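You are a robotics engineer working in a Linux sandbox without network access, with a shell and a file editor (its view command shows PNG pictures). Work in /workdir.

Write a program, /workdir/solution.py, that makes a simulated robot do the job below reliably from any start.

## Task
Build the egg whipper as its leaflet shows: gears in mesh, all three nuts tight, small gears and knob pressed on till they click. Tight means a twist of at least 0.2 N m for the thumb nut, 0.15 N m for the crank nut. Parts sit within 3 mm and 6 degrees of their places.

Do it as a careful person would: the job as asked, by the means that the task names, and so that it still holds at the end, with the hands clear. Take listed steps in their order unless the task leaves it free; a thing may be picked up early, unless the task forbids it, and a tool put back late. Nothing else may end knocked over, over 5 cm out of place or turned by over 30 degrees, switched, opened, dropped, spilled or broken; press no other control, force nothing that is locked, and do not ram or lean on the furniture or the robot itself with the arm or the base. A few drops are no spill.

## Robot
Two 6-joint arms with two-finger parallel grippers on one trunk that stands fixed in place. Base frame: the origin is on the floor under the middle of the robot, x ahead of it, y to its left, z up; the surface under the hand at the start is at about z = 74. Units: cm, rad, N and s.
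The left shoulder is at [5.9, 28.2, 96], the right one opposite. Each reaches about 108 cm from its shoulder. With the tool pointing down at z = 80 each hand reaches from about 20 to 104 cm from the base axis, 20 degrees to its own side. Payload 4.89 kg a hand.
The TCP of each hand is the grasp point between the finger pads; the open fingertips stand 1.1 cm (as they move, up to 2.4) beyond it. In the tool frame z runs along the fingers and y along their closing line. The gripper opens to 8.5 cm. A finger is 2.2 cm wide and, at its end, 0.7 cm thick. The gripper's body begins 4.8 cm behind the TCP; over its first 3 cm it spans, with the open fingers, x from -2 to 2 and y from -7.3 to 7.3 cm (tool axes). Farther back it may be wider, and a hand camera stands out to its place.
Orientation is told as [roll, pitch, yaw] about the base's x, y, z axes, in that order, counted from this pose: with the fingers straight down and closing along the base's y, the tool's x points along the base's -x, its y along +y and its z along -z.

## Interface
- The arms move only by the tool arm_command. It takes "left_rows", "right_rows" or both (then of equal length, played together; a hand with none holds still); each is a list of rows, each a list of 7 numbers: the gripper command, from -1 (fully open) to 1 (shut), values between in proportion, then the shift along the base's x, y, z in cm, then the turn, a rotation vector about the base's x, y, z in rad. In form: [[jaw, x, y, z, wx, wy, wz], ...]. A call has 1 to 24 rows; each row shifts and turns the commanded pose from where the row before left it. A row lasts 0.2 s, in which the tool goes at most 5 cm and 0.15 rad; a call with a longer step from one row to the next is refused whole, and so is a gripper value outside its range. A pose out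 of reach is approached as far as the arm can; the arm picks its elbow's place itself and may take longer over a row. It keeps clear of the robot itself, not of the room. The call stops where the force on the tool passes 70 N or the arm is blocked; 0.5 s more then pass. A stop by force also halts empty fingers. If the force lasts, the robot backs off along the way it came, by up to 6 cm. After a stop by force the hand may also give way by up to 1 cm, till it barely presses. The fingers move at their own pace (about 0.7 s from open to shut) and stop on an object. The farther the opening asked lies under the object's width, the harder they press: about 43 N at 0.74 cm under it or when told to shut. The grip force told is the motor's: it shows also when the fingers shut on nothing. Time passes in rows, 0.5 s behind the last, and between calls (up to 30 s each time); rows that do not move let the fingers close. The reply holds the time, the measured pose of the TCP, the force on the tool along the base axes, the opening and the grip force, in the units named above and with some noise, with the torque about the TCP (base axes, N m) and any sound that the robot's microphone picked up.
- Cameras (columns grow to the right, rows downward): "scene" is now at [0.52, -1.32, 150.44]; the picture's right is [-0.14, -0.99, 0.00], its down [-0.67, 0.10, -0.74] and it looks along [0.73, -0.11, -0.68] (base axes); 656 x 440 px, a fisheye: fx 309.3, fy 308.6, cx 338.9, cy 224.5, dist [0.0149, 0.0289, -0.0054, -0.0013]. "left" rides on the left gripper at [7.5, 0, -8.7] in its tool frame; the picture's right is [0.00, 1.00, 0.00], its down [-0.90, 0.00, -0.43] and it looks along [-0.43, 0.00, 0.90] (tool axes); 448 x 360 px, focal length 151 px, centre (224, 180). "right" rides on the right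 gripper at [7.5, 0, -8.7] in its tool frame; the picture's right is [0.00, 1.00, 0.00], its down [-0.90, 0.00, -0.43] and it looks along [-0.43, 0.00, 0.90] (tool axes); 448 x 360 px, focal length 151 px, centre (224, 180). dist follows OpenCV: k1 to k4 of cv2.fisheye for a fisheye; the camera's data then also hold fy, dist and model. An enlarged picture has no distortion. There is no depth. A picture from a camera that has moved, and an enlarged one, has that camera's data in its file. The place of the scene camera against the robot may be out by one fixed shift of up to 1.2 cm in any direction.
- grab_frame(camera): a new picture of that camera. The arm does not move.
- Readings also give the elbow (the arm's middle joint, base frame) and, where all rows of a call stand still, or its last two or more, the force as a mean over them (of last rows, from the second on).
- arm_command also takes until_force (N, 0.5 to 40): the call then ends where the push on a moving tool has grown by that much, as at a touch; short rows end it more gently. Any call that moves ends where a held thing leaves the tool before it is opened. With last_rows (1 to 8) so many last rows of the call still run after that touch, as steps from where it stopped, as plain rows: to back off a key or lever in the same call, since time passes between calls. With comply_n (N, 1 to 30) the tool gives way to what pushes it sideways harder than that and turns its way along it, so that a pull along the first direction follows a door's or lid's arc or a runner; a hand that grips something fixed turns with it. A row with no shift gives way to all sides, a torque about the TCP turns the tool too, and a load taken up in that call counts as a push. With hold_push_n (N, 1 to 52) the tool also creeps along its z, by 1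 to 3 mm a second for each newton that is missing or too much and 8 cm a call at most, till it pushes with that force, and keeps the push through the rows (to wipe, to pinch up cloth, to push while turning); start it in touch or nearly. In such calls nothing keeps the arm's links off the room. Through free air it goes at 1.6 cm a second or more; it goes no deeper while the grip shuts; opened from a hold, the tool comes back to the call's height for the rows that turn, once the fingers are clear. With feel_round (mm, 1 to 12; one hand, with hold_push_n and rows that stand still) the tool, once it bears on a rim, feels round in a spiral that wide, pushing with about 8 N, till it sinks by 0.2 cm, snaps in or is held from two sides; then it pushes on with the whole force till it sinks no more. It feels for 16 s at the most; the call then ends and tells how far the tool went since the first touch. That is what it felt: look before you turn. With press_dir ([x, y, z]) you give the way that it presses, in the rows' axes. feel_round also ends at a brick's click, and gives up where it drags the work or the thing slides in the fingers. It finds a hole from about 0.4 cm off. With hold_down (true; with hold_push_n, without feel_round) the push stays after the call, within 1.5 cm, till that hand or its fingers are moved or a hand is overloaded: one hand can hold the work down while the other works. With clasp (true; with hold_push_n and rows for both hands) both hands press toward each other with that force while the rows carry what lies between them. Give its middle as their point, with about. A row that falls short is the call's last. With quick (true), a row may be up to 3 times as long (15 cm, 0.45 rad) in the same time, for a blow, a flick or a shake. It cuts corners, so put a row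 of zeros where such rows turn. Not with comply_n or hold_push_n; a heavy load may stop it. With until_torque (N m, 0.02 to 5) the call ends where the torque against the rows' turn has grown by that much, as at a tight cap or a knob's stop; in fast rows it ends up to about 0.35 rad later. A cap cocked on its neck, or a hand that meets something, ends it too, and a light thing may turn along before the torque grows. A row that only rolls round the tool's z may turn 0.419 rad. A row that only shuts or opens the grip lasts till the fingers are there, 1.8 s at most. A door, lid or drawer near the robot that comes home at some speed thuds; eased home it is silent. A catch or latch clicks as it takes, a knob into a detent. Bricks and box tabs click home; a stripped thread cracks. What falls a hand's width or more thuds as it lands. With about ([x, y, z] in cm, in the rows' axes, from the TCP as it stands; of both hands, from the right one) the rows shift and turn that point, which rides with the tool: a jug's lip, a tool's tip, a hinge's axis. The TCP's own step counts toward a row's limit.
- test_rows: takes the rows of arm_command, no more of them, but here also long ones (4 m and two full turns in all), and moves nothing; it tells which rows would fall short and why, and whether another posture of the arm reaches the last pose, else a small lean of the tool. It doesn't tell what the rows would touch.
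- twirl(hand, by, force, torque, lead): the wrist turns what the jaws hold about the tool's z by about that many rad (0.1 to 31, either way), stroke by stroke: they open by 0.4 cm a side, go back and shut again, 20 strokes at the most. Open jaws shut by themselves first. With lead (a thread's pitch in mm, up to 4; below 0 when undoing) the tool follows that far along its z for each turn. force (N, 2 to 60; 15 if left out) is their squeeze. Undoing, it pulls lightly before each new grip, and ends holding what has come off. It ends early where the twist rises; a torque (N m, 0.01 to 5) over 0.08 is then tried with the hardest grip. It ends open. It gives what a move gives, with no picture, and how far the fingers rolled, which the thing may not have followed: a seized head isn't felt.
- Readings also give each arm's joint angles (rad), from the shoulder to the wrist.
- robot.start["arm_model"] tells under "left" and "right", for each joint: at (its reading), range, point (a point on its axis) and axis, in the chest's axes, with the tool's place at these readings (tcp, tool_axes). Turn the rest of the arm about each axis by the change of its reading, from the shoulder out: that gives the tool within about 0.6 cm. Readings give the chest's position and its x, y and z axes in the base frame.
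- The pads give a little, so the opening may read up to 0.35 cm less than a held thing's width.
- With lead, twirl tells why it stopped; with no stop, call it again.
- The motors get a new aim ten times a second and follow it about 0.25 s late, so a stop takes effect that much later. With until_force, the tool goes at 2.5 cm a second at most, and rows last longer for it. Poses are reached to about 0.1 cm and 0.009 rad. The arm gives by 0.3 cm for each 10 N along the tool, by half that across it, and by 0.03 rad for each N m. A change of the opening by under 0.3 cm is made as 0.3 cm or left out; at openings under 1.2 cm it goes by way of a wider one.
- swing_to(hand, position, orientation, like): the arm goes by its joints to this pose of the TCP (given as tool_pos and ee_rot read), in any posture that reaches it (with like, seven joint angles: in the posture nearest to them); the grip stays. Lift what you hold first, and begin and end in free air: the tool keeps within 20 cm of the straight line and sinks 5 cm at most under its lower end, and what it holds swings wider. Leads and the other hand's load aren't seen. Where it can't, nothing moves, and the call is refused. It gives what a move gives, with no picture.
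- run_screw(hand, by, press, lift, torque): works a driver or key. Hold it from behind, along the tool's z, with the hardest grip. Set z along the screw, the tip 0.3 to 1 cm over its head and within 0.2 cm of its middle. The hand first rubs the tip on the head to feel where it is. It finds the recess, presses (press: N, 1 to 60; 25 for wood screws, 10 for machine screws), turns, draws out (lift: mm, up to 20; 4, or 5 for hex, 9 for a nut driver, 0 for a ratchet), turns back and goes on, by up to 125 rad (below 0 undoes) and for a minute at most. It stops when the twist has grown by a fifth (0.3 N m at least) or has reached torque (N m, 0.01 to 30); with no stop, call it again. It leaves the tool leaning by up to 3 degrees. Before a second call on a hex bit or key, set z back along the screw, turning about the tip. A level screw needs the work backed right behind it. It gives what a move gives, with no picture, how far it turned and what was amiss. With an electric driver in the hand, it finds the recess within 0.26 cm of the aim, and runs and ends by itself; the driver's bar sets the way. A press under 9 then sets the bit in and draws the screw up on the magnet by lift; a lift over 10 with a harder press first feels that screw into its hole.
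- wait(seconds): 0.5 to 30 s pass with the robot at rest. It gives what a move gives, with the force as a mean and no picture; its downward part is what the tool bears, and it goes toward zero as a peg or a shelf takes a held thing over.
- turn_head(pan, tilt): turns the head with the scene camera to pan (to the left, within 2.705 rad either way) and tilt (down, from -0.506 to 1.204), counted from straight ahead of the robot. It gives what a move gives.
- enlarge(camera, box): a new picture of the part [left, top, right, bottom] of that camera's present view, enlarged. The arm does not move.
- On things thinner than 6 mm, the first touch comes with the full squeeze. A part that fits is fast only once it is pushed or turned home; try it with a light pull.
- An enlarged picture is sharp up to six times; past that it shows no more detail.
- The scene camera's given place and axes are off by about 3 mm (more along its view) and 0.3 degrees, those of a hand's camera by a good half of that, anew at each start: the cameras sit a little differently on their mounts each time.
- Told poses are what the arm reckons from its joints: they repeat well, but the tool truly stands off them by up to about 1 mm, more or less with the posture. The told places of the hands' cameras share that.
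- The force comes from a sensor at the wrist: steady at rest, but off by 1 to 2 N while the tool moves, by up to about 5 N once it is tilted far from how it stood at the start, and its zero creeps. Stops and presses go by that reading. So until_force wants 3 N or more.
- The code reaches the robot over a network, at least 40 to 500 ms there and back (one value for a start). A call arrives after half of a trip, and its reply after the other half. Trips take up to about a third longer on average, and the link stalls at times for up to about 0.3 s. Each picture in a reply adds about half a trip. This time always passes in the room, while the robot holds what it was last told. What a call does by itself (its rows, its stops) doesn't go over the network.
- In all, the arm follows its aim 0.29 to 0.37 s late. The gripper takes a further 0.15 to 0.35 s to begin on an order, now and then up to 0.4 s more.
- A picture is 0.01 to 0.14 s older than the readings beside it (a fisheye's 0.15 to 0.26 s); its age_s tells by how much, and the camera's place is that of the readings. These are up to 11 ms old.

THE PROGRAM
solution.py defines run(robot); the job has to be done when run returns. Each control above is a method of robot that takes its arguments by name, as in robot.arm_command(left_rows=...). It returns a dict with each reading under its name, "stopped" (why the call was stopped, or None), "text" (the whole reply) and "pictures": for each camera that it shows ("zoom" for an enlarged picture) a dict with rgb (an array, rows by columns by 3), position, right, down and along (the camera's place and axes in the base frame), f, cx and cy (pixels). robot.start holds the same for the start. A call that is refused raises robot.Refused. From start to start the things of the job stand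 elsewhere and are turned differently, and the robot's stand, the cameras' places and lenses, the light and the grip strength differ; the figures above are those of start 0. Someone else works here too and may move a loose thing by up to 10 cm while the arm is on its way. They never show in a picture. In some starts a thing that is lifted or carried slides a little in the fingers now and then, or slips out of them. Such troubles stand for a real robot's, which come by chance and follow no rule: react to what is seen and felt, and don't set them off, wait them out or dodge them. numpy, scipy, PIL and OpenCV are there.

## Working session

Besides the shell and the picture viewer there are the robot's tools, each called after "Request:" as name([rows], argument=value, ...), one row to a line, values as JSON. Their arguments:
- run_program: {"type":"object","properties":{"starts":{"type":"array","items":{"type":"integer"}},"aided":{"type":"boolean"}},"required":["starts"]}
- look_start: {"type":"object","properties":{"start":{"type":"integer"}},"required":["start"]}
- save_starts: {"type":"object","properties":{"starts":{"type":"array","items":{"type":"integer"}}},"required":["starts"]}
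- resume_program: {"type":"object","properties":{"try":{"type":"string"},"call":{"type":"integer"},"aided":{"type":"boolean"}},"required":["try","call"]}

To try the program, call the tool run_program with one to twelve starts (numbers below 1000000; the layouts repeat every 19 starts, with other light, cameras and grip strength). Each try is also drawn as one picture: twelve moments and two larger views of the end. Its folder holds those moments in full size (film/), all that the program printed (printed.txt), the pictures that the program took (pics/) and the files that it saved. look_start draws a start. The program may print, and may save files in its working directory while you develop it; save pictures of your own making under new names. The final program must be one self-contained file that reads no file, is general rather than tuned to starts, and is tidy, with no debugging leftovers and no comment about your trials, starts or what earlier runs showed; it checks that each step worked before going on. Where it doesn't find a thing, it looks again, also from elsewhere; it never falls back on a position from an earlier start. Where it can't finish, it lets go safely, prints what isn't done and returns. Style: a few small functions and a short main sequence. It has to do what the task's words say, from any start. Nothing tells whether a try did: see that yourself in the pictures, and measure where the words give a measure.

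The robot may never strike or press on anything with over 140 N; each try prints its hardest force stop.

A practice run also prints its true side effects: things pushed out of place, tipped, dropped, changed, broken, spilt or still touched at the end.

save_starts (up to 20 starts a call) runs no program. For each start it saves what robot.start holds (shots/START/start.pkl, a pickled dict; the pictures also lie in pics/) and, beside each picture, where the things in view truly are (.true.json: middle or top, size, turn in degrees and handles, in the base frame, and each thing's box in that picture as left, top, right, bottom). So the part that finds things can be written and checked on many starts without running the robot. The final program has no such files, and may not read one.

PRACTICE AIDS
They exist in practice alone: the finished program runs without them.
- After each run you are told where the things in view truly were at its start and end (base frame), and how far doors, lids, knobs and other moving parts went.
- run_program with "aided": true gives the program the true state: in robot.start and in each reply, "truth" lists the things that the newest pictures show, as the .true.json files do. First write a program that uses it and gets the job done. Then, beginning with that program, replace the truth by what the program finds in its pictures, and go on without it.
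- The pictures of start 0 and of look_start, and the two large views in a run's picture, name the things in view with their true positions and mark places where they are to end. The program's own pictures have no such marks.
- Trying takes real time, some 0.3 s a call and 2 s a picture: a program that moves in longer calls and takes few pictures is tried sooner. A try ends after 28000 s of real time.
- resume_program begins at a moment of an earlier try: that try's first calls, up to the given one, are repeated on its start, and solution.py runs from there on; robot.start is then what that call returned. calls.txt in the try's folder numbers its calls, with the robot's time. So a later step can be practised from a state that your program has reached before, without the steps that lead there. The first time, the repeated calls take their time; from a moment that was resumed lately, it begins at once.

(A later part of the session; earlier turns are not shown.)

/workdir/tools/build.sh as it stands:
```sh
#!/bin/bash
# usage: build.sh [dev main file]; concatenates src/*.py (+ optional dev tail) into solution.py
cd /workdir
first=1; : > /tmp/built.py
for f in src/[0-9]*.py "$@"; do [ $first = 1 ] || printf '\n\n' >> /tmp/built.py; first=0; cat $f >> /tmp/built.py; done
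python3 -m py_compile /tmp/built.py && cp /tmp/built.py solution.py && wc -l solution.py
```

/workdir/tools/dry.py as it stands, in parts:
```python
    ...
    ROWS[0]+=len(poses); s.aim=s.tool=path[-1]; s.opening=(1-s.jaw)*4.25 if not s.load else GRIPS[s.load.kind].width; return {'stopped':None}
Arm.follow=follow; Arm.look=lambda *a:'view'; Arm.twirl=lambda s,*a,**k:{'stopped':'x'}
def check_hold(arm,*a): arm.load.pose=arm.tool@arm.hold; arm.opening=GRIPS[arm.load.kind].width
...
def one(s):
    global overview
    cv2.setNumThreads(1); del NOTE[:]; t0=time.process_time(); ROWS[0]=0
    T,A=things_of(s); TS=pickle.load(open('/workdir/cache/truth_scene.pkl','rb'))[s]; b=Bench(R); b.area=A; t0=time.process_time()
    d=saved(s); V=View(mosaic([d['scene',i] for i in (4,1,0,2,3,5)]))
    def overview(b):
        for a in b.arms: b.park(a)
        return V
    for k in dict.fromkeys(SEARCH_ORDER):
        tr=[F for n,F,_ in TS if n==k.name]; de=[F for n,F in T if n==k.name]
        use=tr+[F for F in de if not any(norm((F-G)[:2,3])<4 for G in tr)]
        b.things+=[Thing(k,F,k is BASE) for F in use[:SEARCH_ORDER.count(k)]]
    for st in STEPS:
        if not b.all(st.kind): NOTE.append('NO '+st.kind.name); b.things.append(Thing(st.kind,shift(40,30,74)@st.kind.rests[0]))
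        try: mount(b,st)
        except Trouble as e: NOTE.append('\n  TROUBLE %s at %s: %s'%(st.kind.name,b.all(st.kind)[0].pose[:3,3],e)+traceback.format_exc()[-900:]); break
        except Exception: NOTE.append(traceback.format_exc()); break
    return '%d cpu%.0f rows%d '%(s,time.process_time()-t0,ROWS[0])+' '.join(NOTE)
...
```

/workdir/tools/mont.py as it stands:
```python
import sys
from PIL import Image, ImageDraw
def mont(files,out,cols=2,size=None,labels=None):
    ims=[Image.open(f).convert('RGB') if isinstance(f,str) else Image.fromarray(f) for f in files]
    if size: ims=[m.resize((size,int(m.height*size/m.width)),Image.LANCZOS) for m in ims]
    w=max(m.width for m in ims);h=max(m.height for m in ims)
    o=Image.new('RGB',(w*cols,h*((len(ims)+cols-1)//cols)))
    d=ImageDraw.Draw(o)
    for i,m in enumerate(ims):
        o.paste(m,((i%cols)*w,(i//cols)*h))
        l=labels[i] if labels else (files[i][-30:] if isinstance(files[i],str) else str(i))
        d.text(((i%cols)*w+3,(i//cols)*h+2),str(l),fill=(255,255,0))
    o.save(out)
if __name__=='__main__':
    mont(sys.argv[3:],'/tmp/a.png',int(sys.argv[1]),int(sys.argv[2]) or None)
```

View /tmp/k.png

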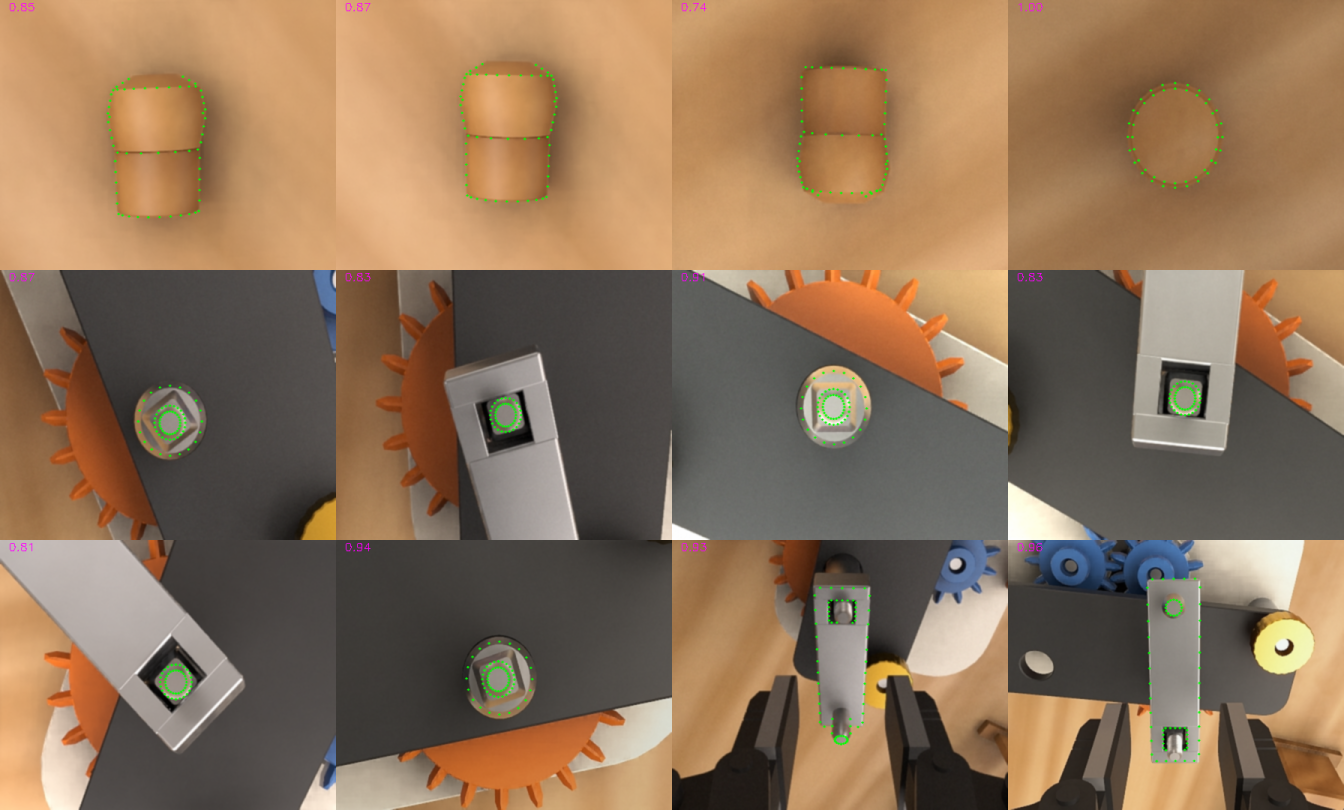

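```bash
cd /workdir && export OMP_NUM_THREADS=1 && cat tools/t4.py | head -20 && time python3 tools/t4.py 2>&1 | cut -c1-250 | tail -30; time python3 tools/dry.py 2>&1 | cut -c1-260
```

```text
"""detector eval: survey on the 19 saved mosaics (refreshes cache/thingsN.pkl)"""
exec(open('/workdir/tools/load.py').read())
from multiprocessing import Pool
TS=pickle.load(open('/workdir/cache/truth_scene.pkl','rb'))
def one(s):
    cv2.setNumThreads(1); t0=time.process_time()
    d=saved(s); v=View(mosaic([d['scene',i] for i in (4,1,0,2,3,5)])); A=table_extent(v); T=[(t.kind.name,t.pose) for t in survey(v,A)]
    pickle.dump((T,A),open(f'/workdir/cache/things{s}.pkl','wb'))
    o='%d %.0fs '%(s,time.process_time()-t0)+' '.join('%s(%.0f,%.0f,%.0f)'%(n[:4],*F[:2,3],np.degrees(yaw_of(F))) for n,F in T if n in('leaflet','rack','egg tray','knob'))
    for k in dict.fromkeys(SEARCH_ORDER):
        tr=[F for n,F,_ in TS[s] if n==k.name]; de=[F for n,F in T if n==k.name]; near=lambda F,L:any(norm((F-G)[:2,3])<4.5 for G in L)
        miss=[F for F in tr if not near(F,de)]; false=[F for F in de if not near(F,tr)]
        if miss: o+=' MISS %s%s'%(k.name,[F[:2,3].round().tolist() for F in miss])
        if false and len(tr)+len(false)>SEARCH_ORDER.count(k): o+=' FALSE %s%s'%(k.name,[F[:2,3].round().tolist() for F in false])
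        if len(de)<SEARCH_ORDER.count(k) and not miss: o+=' none:'+k.name
    return o
if __name__=='__main__':
    for r in Pool(2).imap(one,[int(a) for a in sys.argv[1:]] or range(19)): print(r,flush=True)
0 20s rack(73,-30,-90) leaf(85,-3,-3) egg (63,-54,-0) knob(57,34,158)
1 20s rack(77,-27,-90) leaf(89,-4,0) egg (68,-51,-0) knob(61,40,-147)
2 21s rack(82,-29,-91) leaf(94,-2,2) egg (74,-53,-0) knob(87,2,-152) MISS beater[[89.0, -6.0]] none:thumb nut
3 21s rack(73,-18,-90) leaf(83,2,-1) egg (64,-42,0) knob(86,41,-122) none:thumb nut
4 20s rack(73,-28,84) leaf(85,-1,-0) egg (64,-48,-0) knob(70,43,-134) MISS strainer[[83.0, -39.0]]
5 19s rack(77,-36,-92) leaf(90,-14,-2) egg (69,-61,0) knob(64,31,-127)
6 19s rack(85,-30,-109) leaf(95,-2,-2) egg (74,-51,-0) knob(96,27,-147) MISS crank[[87.0, 3.0]]
7 19s rack(72,-28,-90) leaf(84,-5,-0) egg (63,-52,-0) knob(81,23,-92)
8 21s rack(83,-23,-90) leaf(95,-3,1) egg (74,-48,0) knob(72,49,170) MISS beater[[91.0, -14.0]]
9 19s rack(72,-28,-90) leaf(84,-8,1) egg (63,-53,-0) knob(90,18,171)
10 18s rack(76,-28,-90) leaf(87,-6,-0) egg (67,-52,0) knob(65,37,-85)
11 18s rack(73,-33,-94) leaf(83,-5,-1) egg (63,-52,0) knob(83,27,-161) none:crank nut
12 18s rack(74,-37,-90) leaf(83,-8,-0) egg (64,-57,0) knob(82,27,140)
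13 22s rack(78,-27,-91) leaf(87,-4,-2) egg (70,-52,0) knob(67,6,-19) MISS thumb nut[[46.0, 14.0]]
14 19s rack(77,-29,-93) leaf(90,-6,-0) egg (69,-54,0) knob(86,22,-168) MISS beater[[103.0, -35.0]] MISS strainer[[87.0, -40.0]]
15 18s rack(79,-28,-97) leaf(88,-6,-1) egg (67,-52,-0) knob(84,-3,-163) MISS crank[[74.0, -0.0]]
16 19s rack(77,-28,-90) leaf(90,-6,-1) egg (69,-52,0) knob(91,21,170)
17 20s rack(76,-22,-91) leaf(88,1,-2) egg (67,-46,-1) knob(58,45,34) MISS crank[[85.0, -13.0]]
18 19s rack(71,-33,-95) leaf(85,-13,-1) egg (64,-57,-0) knob(65,29,-85)
0 cpu11 rows661 r l r r l r r l l l l 
  TROUBLE thumb nut at [ 51.652 -13.852  89.4  ]: the thumb nut does not get tightTraceback (most recent call last):
  File "/workdir/tools/dry.py", line 47, in one
    try: mount(b,st)
         ~~~~~^^^^^^
  File "/workdir/src/70_steps.py", line 219, in mount
    step.finish(bench, arm)
    ~~~~~~~~~~~^^^^^^^^^^^^
  File "/workdir/src/70_steps.py", line 135, in tighten_thumb_nut
    screw(arm, 0.28)
    ~~~~~^^^^^^^^^^^
  File "/workdir/src/70_steps.py", line 131, in screw
    raise Trouble(f"the {arm.load.kind.name} does not get tight")
Trouble: the thumb nut does not get tight

1 cpu11 rows594 r l r r r r r l l l l 
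  TROUBLE thumb nut at [49.479 -9.116 89.4  ]: the thumb nut does not get tightTraceback (most recent call last):
  File "/workdir/tools/dry.py", line 47, in one
    try: mount(b,st)
         ~~~~~^^^^^^
  File "/workdir/src/70_steps.py", line 219, in mount
    step.finish(bench, arm)
    ~~~~~~~~~~~^^^^^^^^^^^^
  File "/workdir/src/70_steps.py", line 135, in tighten_thumb_nut
    screw(arm, 0.28)
    ~~~~~^^^^^^^^^^^
  File "/workdir/src/70_steps.py", line 131, in screw
    raise Trouble(f"the {arm.load.kind.name} does not get tight")
Trouble: the thumb nut does not get tight

2 cpu12 rows682 r l r r r r r l l l l 
  TROUBLE thumb nut at [67.357 -6.728 89.4  ]: the thumb nut does not get tightTraceback (most recent call last):
  File "/workdir/tools/dry.py", line 47, in one
    try: mount(b,st)
         ~~~~~^^^^^^
  File "/workdir/src/70_steps.py", line 219, in mount
    step.finish(bench, arm)
    ~~~~~~~~~~~^^^^^^^^^^^^
  File "/workdir/src/70_steps.py", line 135, in tighten_thumb_nut
    screw(arm, 0.28)
    ~~~~~^^^^^^^^^^^
  File "/workdir/src/70_steps.py", line 131, in screw
    raise Trouble(f"the {arm.load.kind.name} does not get tight")
Trouble: the thumb nut does not get tight

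3 cpu11 rows643 r l r r l r r l l l l 
  TROUBLE thumb nut at [60.121 12.988 89.4  ]: the thumb nut does not get tightTraceback (most recent call last):
  File "/workdir/tools/dry.py", line 47, in one
    try: mount(b,st)
         ~~~~~^^^^^^
  File "/workdir/src/70_steps.py", line 219, in mount
    step.finish(bench, arm)
    ~~~~~~~~~~~^^^^^^^^^^^^
  File "/workdir/src/70_steps.py", line 135, in tighten_thumb_nut
    screw(arm, 0.28)
    ~~~~~^^^^^^^^^^^
  File "/workdir/src/70_steps.py", line 131, in screw
    raise Trouble(f"the {arm.load.kind.name} does not get tight")
Trouble: the thumb nut does not get tight

4 cpu12 rows660 r l r r r r r l l l l 
  TROUBLE thumb nut at [58.786 -3.704 89.4  ]: the thumb nut does not get tightTraceback (most recent call last):
  File "/workdir/tools/dry.py", line 47, in one
    try: mount(b,st)
         ~~~~~^^^^^^
  File "/workdir/src/70_steps.py", line 219, in mount
    step.finish(bench, arm)
    ~~~~~~~~~~~^^^^^^^^^^^^
  File "/workdir/src/70_steps.py", line 135, in tighten_thumb_nut
    screw(arm, 0.28)
    ~~~~~^^^^^^^^^^^
  File "/workdir/src/70_steps.py", line 131, in screw
    raise Trouble(f"the {arm.load.kind.name} does not get tight")
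Trouble: the thumb nut does not get tight

5 cpu15 rows727 r l r r r r r l l l l relay(thumb nut 95,14->77,-8 up) l 
  TROUBLE thumb nut at [38.393 -9.022 89.4  ]: the thumb nut does not get tightTraceback (most recent call last):
  File "/workdir/tools/dry.py", line 47, in one
    try: mount(b,st)
         ~~~~~^^^^^^
  File "/workdir/src/70_steps.py", line 219, in mount
    step.finish(bench, arm)
    ~~~~~~~~~~~^^^^^^^^^^^^
  File "/workdir/src/70_steps.py", line 135, in tighten_thumb_nut
    screw(arm, 0.28)
    ~~~~~^^^^^^^^^^^
  File "/workdir/src/70_steps.py", line 131, in screw
    raise Trouble(f"the {arm.load.kind.name} does not get tight")
Trouble: the thumb nut does not get tight

6 cpu11 rows697 r l r r r r relay(small gear 97,-36->52,-10 up) r r l l l l 
  TROUBLE thumb nut at [70.454  3.842 89.4  ]: the thumb nut does not get tightTraceback (most recent call last):
  File "/workdir/tools/dry.py", line 47, in one
    try: mount(b,st)
         ~~~~~^^^^^^
  File "/workdir/src/70_steps.py", line 219, in mount
    step.finish(bench, arm)
    ~~~~~~~~~~~^^^^^^^^^^^^
  File "/workdir/src/70_steps.py", line 135, in tighten_thumb_nut
    screw(arm, 0.28)
    ~~~~~^^^^^^^^^^^
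  File "/workdir/src/70_steps.py", line 131, in screw
    raise Trouble(f"the {arm.load.kind.name} does not get tight")
Trouble: the thumb nut does not get tight

7 cpu10 rows611 r l r r r r r l l l l 
  TROUBLE thumb nut at [60.104 -4.603 89.4  ]: the thumb nut does not get tightTraceback (most recent call last):
  File "/workdir/tools/dry.py", line 47, in one
    try: mount(b,st)
         ~~~~~^^^^^^
  File "/workdir/src/70_steps.py", line 219, in mount
    step.finish(bench, arm)
    ~~~~~~~~~~~^^^^^^^^^^^^
  File "/workdir/src/70_steps.py", line 135, in tighten_thumb_nut
    screw(arm, 0.28)
    ~~~~~^^^^^^^^^^^
  File "/workdir/src/70_steps.py", line 131, in screw
    raise Trouble(f"the {arm.load.kind.name} does not get tight")
Trouble: the thumb nut does not get tight

8 cpu11 rows593 r l r r r r l l l l l 
  TROUBLE thumb nut at [72.193  6.188 89.4  ]: the thumb nut does not get tightTraceback (most recent call last):
  File "/workdir/tools/dry.py", line 47, in one
    try: mount(b,st)
         ~~~~~^^^^^^
  File "/workdir/src/70_steps.py", line 219, in mount
    step.finish(bench, arm)
    ~~~~~~~~~~~^^^^^^^^^^^^
  File "/workdir/src/70_steps.py", line 135, in tighten_thumb_nut
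    screw(arm, 0.28)
    ~~~~~^^^^^^^^^^^
  File "/workdir/src/70_steps.py", line 131, in screw
    raise Trouble(f"the {arm.load.kind.name} does not get tight")
Trouble: the thumb nut does not get tight

9 cpu11 rows649 r l r r l r r l l l l 
  TROUBLE thumb nut at [60.121  3.738 89.4  ]: the thumb nut does not get tightTraceback (most recent call last):
  File "/workdir/tools/dry.py", line 47, in one
    try: mount(b,st)
         ~~~~~^^^^^^
  File "/workdir/src/70_steps.py", line 219, in mount
    step.finish(bench, arm)
    ~~~~~~~~~~~^^^^^^^^^^^^
  File "/workdir/src/70_steps.py", line 135, in tighten_thumb_nut
    screw(arm, 0.28)
    ~~~~~^^^^^^^^^^^
  File "/workdir/src/70_steps.py", line 131, in screw
    raise Trouble(f"the {arm.load.kind.name} does not get tight")
Trouble: the thumb nut does not get tight

10 cpu11 rows602 r l r r r r r l l l l 
  TROUBLE thumb nut at [62.477  2.522 89.4  ]: the thumb nut does not get tightTraceback (most recent call last):
  File "/workdir/tools/dry.py", line 47, in one
    try: mount(b,st)
         ~~~~~^^^^^^
  File "/workdir/src/70_steps.py", line 219, in mount
    step.finish(bench, arm)
    ~~~~~~~~~~~^^^^^^^^^^^^
  File "/workdir/src/70_steps.py", line 135, in tighten_thumb_nut
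    screw(arm, 0.28)
    ~~~~~^^^^^^^^^^^
  File "/workdir/src/70_steps.py", line 131, in screw
    raise Trouble(f"the {arm.load.kind.name} does not get tight")
Trouble: the thumb nut does not get tight

11 cpu10 rows604 r r r r r r r l l l l 
  TROUBLE thumb nut at [ 49.954 -14.012  89.4  ]: the thumb nut does not get tightTraceback (most recent call last):
  File "/workdir/tools/dry.py", line 47, in one
    try: mount(b,st)
         ~~~~~^^^^^^
  File "/workdir/src/70_steps.py", line 219, in mount
    step.finish(bench, arm)
    ~~~~~~~~~~~^^^^^^^^^^^^
  File "/workdir/src/70_steps.py", line 135, in tighten_thumb_nut
    screw(arm, 0.28)
    ~~~~~^^^^^^^^^^^
  File "/workdir/src/70_steps.py", line 131, in screw
    raise Trouble(f"the {arm.load.kind.name} does not get tight")
Trouble: the thumb nut does not get tight

12 cpu10 rows697 r l r r l r r l l l l 
  TROUBLE thumb nut at [40.715 -7.596 89.4  ]: the thumb nut does not get tightTraceback (most recent call last):
  File "/workdir/tools/dry.py", line 47, in one
    try: mount(b,st)
         ~~~~~^^^^^^
  File "/workdir/src/70_steps.py", line 219, in mount
    step.finish(bench, arm)
    ~~~~~~~~~~~^^^^^^^^^^^^
  File "/workdir/src/70_steps.py", line 135, in tighten_thumb_nut
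    screw(arm, 0.28)
    ~~~~~^^^^^^^^^^^
  File "/workdir/src/70_steps.py", line 131, in screw
    raise Trouble(f"the {arm.load.kind.name} does not get tight")
Trouble: the thumb nut does not get tight

13 cpu11 rows660 r l r r r r r l l l l 
  TROUBLE thumb nut at [61.116 -3.395 89.4  ]: the thumb nut does not get tightTraceback (most recent call last):
  File "/workdir/tools/dry.py", line 47, in one
    try: mount(b,st)
         ~~~~~^^^^^^
  File "/workdir/src/70_steps.py", line 219, in mount
    step.finish(bench, arm)
    ~~~~~~~~~~~^^^^^^^^^^^^
  File "/workdir/src/70_steps.py", line 135, in tighten_thumb_nut
    screw(arm, 0.28)
    ~~~~~^^^^^^^^^^^
  File "/workdir/src/70_steps.py", line 131, in screw
    raise Trouble(f"the {arm.load.kind.name} does not get tight")
Trouble: the thumb nut does not get tight

14 cpu10 rows597 r l r r20 r r r r l l l 
  TROUBLE thumb nut at [67.357  4.709 89.4  ]: the thumb nut does not get tightTraceback (most recent call last):
  File "/workdir/tools/dry.py", line 47, in one
    try: mount(b,st)
         ~~~~~^^^^^^
  File "/workdir/src/70_steps.py", line 219, in mount
    step.finish(bench, arm)
    ~~~~~~~~~~~^^^^^^^^^^^^
  File "/workdir/src/70_steps.py", line 135, in tighten_thumb_nut
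    screw(arm, 0.28)
    ~~~~~^^^^^^^^^^^
  File "/workdir/src/70_steps.py", line 131, in screw
    raise Trouble(f"the {arm.load.kind.name} does not get tight")
Trouble: the thumb nut does not get tight

15 cpu12 rows681 r l r r r r relay(small gear 100,-42->55,-38 up) r r l l l l 
  TROUBLE thumb nut at [61.1  1.5 89.4]: the thumb nut does not get tightTraceback (most recent call last):
  File "/workdir/tools/dry.py", line 47, in one
    try: mount(b,st)
         ~~~~~^^^^^^
  File "/workdir/src/70_steps.py", line 219, in mount
    step.finish(bench, arm)
    ~~~~~~~~~~~^^^^^^^^^^^^
  File "/workdir/src/70_steps.py", line 135, in tighten_thumb_nut
    screw(arm, 0.28)
    ~~~~~^^^^^^^^^^^
  File "/workdir/src/70_steps.py", line 131, in screw
    raise Trouble(f"the {arm.load.kind.name} does not get tight")
Trouble: the thumb nut does not get tight

16 cpu11 rows619 r l r r r r r l l l l 
  TROUBLE thumb nut at [67.92  1.62 89.4 ]: the thumb nut does not get tightTraceback (most recent call last):
  File "/workdir/tools/dry.py", line 47, in one
    try: mount(b,st)
         ~~~~~^^^^^^
  File "/workdir/src/70_steps.py", line 219, in mount
    step.finish(bench, arm)
    ~~~~~~~~~~~^^^^^^^^^^^^
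  File "/workdir/src/70_steps.py", line 135, in tighten_thumb_nut
    screw(arm, 0.28)
    ~~~~~^^^^^^^^^^^
  File "/workdir/src/70_steps.py", line 131, in screw
    raise Trouble(f"the {arm.load.kind.name} does not get tight")
Trouble: the thumb nut does not get tight

17 cpu11 rows745 r l r l r relay(small gear 96,-31->49,-32 up) r r r l l l l 
  TROUBLE thumb nut at [52.723 -5.372 89.4  ]: the thumb nut does not get tightTraceback (most recent call last):
  File "/workdir/tools/dry.py", line 47, in one
    try: mount(b,st)
         ~~~~~^^^^^^
  File "/workdir/src/70_steps.py", line 219, in mount
    step.finish(bench, arm)
    ~~~~~~~~~~~^^^^^^^^^^^^
  File "/workdir/src/70_steps.py", line 135, in tighten_thumb_nut
    screw(arm, 0.28)
    ~~~~~^^^^^^^^^^^
  File "/workdir/src/70_steps.py", line 131, in screw
    raise Trouble(f"the {arm.load.kind.name} does not get tight")
Trouble: the thumb nut does not get tight

18 cpu10 rows666 r l r r l r r l l l l 
  TROUBLE thumb nut at [ 50.822 -21.907  89.4  ]: the thumb nut does not get tightTraceback (most recent call last):
  File "/workdir/tools/dry.py", line 47, in one
    try: mount(b,st)
         ~~~~~^^^^^^
  File "/workdir/src/70_steps.py", line 219, in mount
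    step.finish(bench, arm)
    ~~~~~~~~~~~^^^^^^^^^^^^
  File "/workdir/src/70_steps.py", line 135, in tighten_thumb_nut
    screw(arm, 0.28)
    ~~~~~^^^^^^^^^^^
  File "/workdir/src/70_steps.py", line 131, in screw
    raise Trouble(f"the {arm.load.kind.name} does not get tight")
Trouble: the thumb nut does not get tight

real	3m14.405s
user	6m5.231s
sys	0m5.536s

real	1m50.258s
user	3m32.545s
sys	0m1.350s
```

```bash
cd /workdir && export OMP_NUM_THREADS=1 && sed -i "s/{'stopped':'x'}/{'stopped':'twist'}/; s/+traceback.format_exc()\[-900:\]//" tools/dry.py && python3 tools/dry.py 2>&1 | cut -c1-230 && tools/build.sh tools/dev.py
```

```text
0 cpu17 rows1125 r l r r l r r l l l l l l l l32 relay(knob 56,34->37,33 up) r r r
1 cpu17 rows1057 r l r r r r r l l l l l l l l39 relay(knob 60,39->38,34 up) r r r
2 cpu18 rows1225 r l r r r r r l l l l NO thumb nut r l r l32 relay(knob 86,2->74,33 up) l r r20
3 cpu19 rows1189 r l r r l r r l l l l NO thumb nut r l l relay(crank nut 72,7->44,15 up) l l49 relay(knob 85,41->75,42 up) l r r
4 cpu19 rows1097 r l r r r r r l l l l l l l l39 relay(knob 70,43->53,42 up) l r r
5 cpu20 rows1190 r l r r r r r l l l l relay(thumb nut 95,14->77,-8 up) l r r l l39 relay(knob 63,30->47,22 up) l r r
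6 cpu16 rows1139 r l r r r r relay(small gear 97,-36->52,-10 up) r r l l l l l l l l49 relay(knob 96,27->46,-1 up) r r r29
7 cpu17 rows1069 r l r r r r r l l l l l l l l32 relay(knob 80,22->53,21 up) l r r
8 cpu16 rows1053 r l r r r r l l l l l l l r l39 relay(knob 72,48->45,24 up) l r r
9 cpu17 rows1089 r l r r l r r l l l l l l l l49 relay(knob 89,18->59,32 up) l r r
10 cpu18 rows1019 r l r r r r r l l l l l l l l49 relay(knob 65,37->47,7 up) l r r
11 cpu16 rows1110 r r r r r r r l l l l l l NO crank nut r l39 relay(knob 83,26->49,34 up) l r r
12 cpu16 rows1182 r l r r l r r l l l l l r l l49 relay(knob 82,27->36,22 up) l r r
13 cpu17 rows1029 r l r r r r r l l l l l l l l r r
14 cpu17 rows1107 r l r r20 r r r r l l l l l l relay(crank nut 95,24->47,29 up) l l39 relay(knob 86,22->47,29 up) l r r
15 cpu19 rows1185 r l r r r r relay(small gear 100,-42->55,-38 up) r r l l l l l l l r relay(knob 84,-2->46,-13 lying) r relay(knob 46,-13->37,-9 lying) r relay(knob 37,-9->37,6 lying) l39 relay(knob 37,6->47,3 up) 
  TROUBLE knob at [47.   3.5 74. ]: the knob cannot be gripped where it lies
16 cpu15 rows1098 r l r r r r r l l l l l l r l39 relay(knob 91,21->48,29 up) l r r
17 cpu17 rows1255 r l r l r relay(small gear 96,-31->49,-32 up) r r r l l l l l r l l49 relay(knob 57,44->48,26 up) l r r
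18 cpu17 rows1136 r l r r l r r l l l l r r r l49 relay(knob 64,29->36,-12 up) r r r
1583 solution.py
```

Request:
run_program(starts=[2,3,5,6], aided=true)

```text
start 2: the program ran to its end; ended at 1373 s after 505 calls; force stops 0; side effects: none; picture: runs/020_start2/film.png
truly, at the start (base frame, cm): whipper base middle [59.2, -5.1, 81.2], turned 177.0 degrees; whipper bowl middle [53.8, -23.7, 77.8], turned -7.0 degrees; gear deck middle [54.5, 18.8, 76.6], turned 9.0 degrees; bridge plate middle [79.0, 16.6, 75.8], turned -85.0 degrees; beater middle [88.6, -5.6, 78.2], turned 70.0 degrees; beater middle [68.6, -25.9, 78.2], turned -19.0 degrees; large gear middle [78.8, -11.5, 78.5], turned -114.0 degrees; spacer sleeve middle [63.9, 29.8, 75.3], turned -134.0 degrees; spacer sleeve middle [83.8, 35.4, 75.3], turned -48.0 degrees; crank arm middle [92.1, 26.9, 75.2], turned -12.0 degrees; funnel middle [97.8, -31.1, 77.3], turned -42.0 degrees; yolk strainer middle [103.8, -40.8, 74.9], turned -92.0 degrees; small gear middle [66.3, -40.3, 74.8], turned 34.0 degrees; small gear middle [54.5, -37.4, 74.8], turned 67.0 degrees; thumb nut middle [90.4, 41.0, 74.8], turned -25.0 degrees; crank nut middle [83.5, -2.8, 74.8], turned 91.0 degrees
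truly, at the end (base frame, cm): whipper base middle [59.2, -5.1, 81.2], turned 177.0 degrees; whipper bowl middle [59.2, -5.6, 79.4], turned -7.0 degrees; gear deck middle [59.3, -5.7, 84.5], turned 176.0 degrees; bridge plate middle [59.1, -7.5, 86.8], turned 177.0 degrees; beater middle [57.3, -3.6, 81.5], turned -87.0 degrees; beater middle [61.5, -3.8, 81.5], turned 147.0 degrees; large gear middle [62.6, -9.3, 88.3], turned -72.0 degrees; spacer sleeve middle [51.0, -5.2, 85.1], turned -137.0 degrees; spacer sleeve middle [67.5, -6.2, 85.1], turned -44.0 degrees; crank arm middle [65.1, -8.6, 92.0], turned 16.0 degrees; funnel middle [55.5, -8.5, 86.1], turned -72.0 degrees; yolk strainer middle [55.5, -8.5, 89.4], turned -87.0 degrees; small gear middle [57.3, -3.6, 85.4], turned -112.0 degrees; small gear middle [61.5, -3.8, 85.4], turned -113.0 degrees; thumb nut middle [51.0, -5.2, 88.0], turned 63.0 degrees; thumb nut middle [67.4, -6.2, 88.0], turned -50.0 degrees
Trouble: the left arm stopped: stopped in row 5 (left hand): the held thing left the tool; the commanded pose is now the measured one.
The egg whipper is built.

start 3: the program ran to its end; ended at 1291 s after 506 calls; force stops 0; side effects: none; picture: runs/020_start3/film.png
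truly, at the start (base frame, cm): whipper base middle [58.5, 5.0, 81.2], turned -94.0 degrees; whipper bowl middle [57.7, -18.4, 77.8], turned -87.0 degrees; gear deck middle [48.4, 32.3, 76.5], turned 33.0 degrees; bridge plate middle [64.9, 33.8, 75.8], turned -71.0 degrees; beater middle [75.4, -32.7, 78.2], turned -164.0 degrees; beater middle [54.3, -32.8, 78.2], turned 179.0 degrees; large gear middle [73.9, -1.4, 78.5], turned -83.0 degrees; spacer sleeve middle [43.1, 49.3, 75.3], turned 85.0 degrees; spacer sleeve middle [54.7, 52.3, 75.3], turned 98.0 degrees; crank arm middle [85.6, 31.6, 75.2], turned 57.0 degrees; funnel middle [45.9, -36.9, 77.3], turned 11.0 degrees; yolk strainer middle [81.0, -42.7, 74.9], turned 25.0 degrees; small gear middle [43.0, 6.0, 74.8], turned -113.0 degrees; small gear middle [39.8, -11.6, 74.8], turned 44.0 degrees; thumb nut middle [48.3, 49.1, 74.8], turned -2.0 degrees; crank nut middle [72.1, 8.0, 74.8], turned 111.0 degrees
truly, at the end (base frame, cm): whipper base middle [58.5, 5.0, 81.2], turned -94.0 degrees; whipper bowl middle [59.0, 5.0, 79.4], turned -76.0 degrees; gear deck middle [59.2, 4.9, 84.5], turned -94.0 degrees; bridge plate middle [61.0, 4.9, 86.8], turned -94.0 degrees; beater middle [57.1, 3.0, 81.5], turned -33.0 degrees; large gear middle [62.9, 8.2, 88.3], turned -60.0 degrees; spacer sleeve middle [59.8, 13.1, 85.1], turned 82.0 degrees; spacer sleeve middle [58.6, -3.2, 85.1], turned 91.0 degrees; crank arm middle [61.6, 10.5, 92.0], turned 118.0 degrees; funnel middle [45.9, -36.9, 77.3], turned 11.0 degrees; yolk strainer middle [81.0, -42.7, 74.9], turned 25.0 degrees; small gear middle [57.1, 3.0, 85.4], turned 36.0 degrees; small gear middle [57.4, 7.1, 85.4], turned -119.0 degrees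; thumb nut middle [59.8, 13.2, 88.0], turned -38.0 degrees; thumb nut middle [58.5, -3.2, 88.0], turned 146.0 degrees; crank nut middle [62.9, 8.2, 92.5], turned 8.0 degrees
Trouble: the sleeve has moved.
Trouble: the knob does not go in.
Trouble: the knob has moved.
Trouble: the knob has moved.
Trouble: the knob has moved.
Stopped: the knob has moved. Not mounted: knob, funnel, strainer.

start 5: the program ran to its end; ended at 1183 s after 494 calls; force stops 0; side effects: none; picture: runs/020_start5/film.png
truly, at the start (base frame, cm): whipper base middle [46.1, -10.5, 81.2], turned -3.0 degrees; whipper bowl middle [62.4, -38.4, 77.8], turned -67.0 degrees; gear deck middle [62.6, 11.1, 76.6], turned -97.0 degrees; bridge plate middle [75.5, 9.6, 75.8], turned -97.0 degrees; beater middle [73.9, -51.7, 78.2], turned -155.0 degrees; beater middle [63.0, -25.8, 78.2], turned -67.0 degrees; large gear middle [81.1, -20.8, 78.5], turned -163.0 degrees; spacer sleeve middle [51.5, 28.5, 75.3], turned 60.0 degrees; spacer sleeve middle [75.8, 30.2, 75.3], turned 144.0 degrees; crank arm middle [67.3, -14.6, 75.2], turned 141.0 degrees; funnel middle [77.4, -43.2, 80.1], turned -88.0 degrees; small gear middle [54.8, -52.2, 74.8], turned 164.0 degrees; small gear middle [51.9, -24.4, 74.8], turned 57.0 degrees; thumb nut middle [95.8, 13.7, 74.8], turned -114.0 degrees; thumb nut middle [49.3, 3.0, 74.8], turned -175.0 degrees; crank nut middle [89.0, 24.1, 74.8], turned -165.0 degrees
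truly, at the end (base frame, cm): whipper base middle [46.1, -10.5, 81.2], turned -3.0 degrees; whipper bowl middle [46.0, -9.8, 79.4], turned -74.0 degrees; gear deck middle [46.2, -9.9, 84.5], turned -3.0 degrees; bridge plate middle [46.2, -8.0, 86.8], turned -3.0 degrees; beater middle [48.2, -12.0, 81.5], turned -47.0 degrees; beater middle [43.9, -11.9, 81.5], turned 162.0 degrees; large gear middle [42.8, -6.3, 88.3], turned -157.0 degrees; spacer sleeve middle [37.9, -9.5, 85.1], turned 42.0 degrees; spacer sleeve middle [54.4, -10.3, 85.1], turned 135.0 degrees; crank arm middle [40.4, -7.3, 92.0], turned -160.0 degrees; funnel middle [49.7, -7.1, 86.1], turned -29.0 degrees; yolk strainer middle [49.7, -7.1, 89.4], turned 121.0 degrees; small gear middle [48.2, -12.0, 85.4], turned -52.0 degrees; small gear middle [43.9, -11.9, 85.4], turned -81.0 degrees; thumb nut middle [54.3, -10.3, 88.0], turned -156.0 degrees; thumb nut middle [38.0, -9.5, 88.0], turned 145.0 degrees
Trouble: the left arm stopped: stopped in row 5 (left hand): the held thing left the tool; the commanded pose is now the measured one.
The egg whipper is built.

start 6: the program ran to its end; ended at 1269 s after 564 calls; force stops 0; side effects: none; picture: runs/020_start6/film.png
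truly, at the start (base frame, cm): whipper base middle [68.1, -5.3, 81.2], turned -96.0 degrees; whipper bowl middle [65.6, -25.0, 77.8], turned -90.0 degrees; gear deck middle [55.5, 17.4, 76.1], turned -12.0 degrees; bridge plate middle [81.5, 20.2, 75.8], turned -90.0 degrees; beater middle [88.2, -45.8, 78.2], turned 54.0 degrees; beater middle [69.9, -42.2, 78.2], turned -156.0 degrees; large gear middle [87.1, -11.6, 78.5], turned 44.0 degrees; spacer sleeve middle [79.7, 35.0, 75.3], turned 26.0 degrees; spacer sleeve middle [61.2, 38.6, 75.3], turned 101.0 degrees; crank arm middle [85.0, 4.2, 75.2], turned 100.0 degrees; funnel middle [83.5, -36.7, 80.1], turned -106.0 degrees; yolk strainer middle [104.9, -46.2, 74.9], turned -63.0 degrees; small gear middle [45.8, -31.1, 74.8], turned -163.0 degrees; small gear middle [96.7, -37.4, 74.8], turned 75.0 degrees; thumb nut middle [42.0, 29.9, 74.8], turned 18.0 degrees; thumb nut middle [60.1, 30.8, 74.8], turned 78.0 degrees
truly, at the end (base frame, cm): whipper base middle [68.1, -5.3, 81.2], turned -96.0 degrees; whipper bowl middle [68.6, -5.4, 79.4], turned -84.0 degrees; gear deck middle [68.8, -5.3, 84.5], turned -96.0 degrees; bridge plate middle [70.5, -5.5, 86.8], turned -96.0 degrees; beater middle [66.6, -7.2, 81.5], turned 142.0 degrees; large gear middle [72.5, -2.2, 88.3], turned 14.0 degrees; spacer sleeve middle [67.9, -13.6, 85.1], turned 5.0 degrees; spacer sleeve middle [69.6, 2.8, 85.1], turned 90.0 degrees; crank arm middle [72.0, 0.4, 92.0], turned 102.0 degrees; funnel middle [71.3, -9.1, 86.1], turned -99.0 degrees; yolk strainer middle [71.3, -9.1, 89.4], turned -48.0 degrees; small gear middle [67.0, -3.0, 85.4], turned 128.0 degrees; small gear middle [66.6, -7.2, 85.4], turned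 152.0 degrees; thumb nut middle [69.5, 2.8, 88.0], turned -6.0 degrees; thumb nut middle [67.9, -13.5, 88.0], turned 58.0 degrees; crank nut middle [72.5, -2.2, 92.5], turned -106.0 degrees
Trouble: the knob has moved.
Trouble: the knob has moved.
Trouble: the right arm stopped: stopped in row 5 (right hand): the held thing left the tool; the commanded pose is now the measured one.
The egg whipper is built.
```

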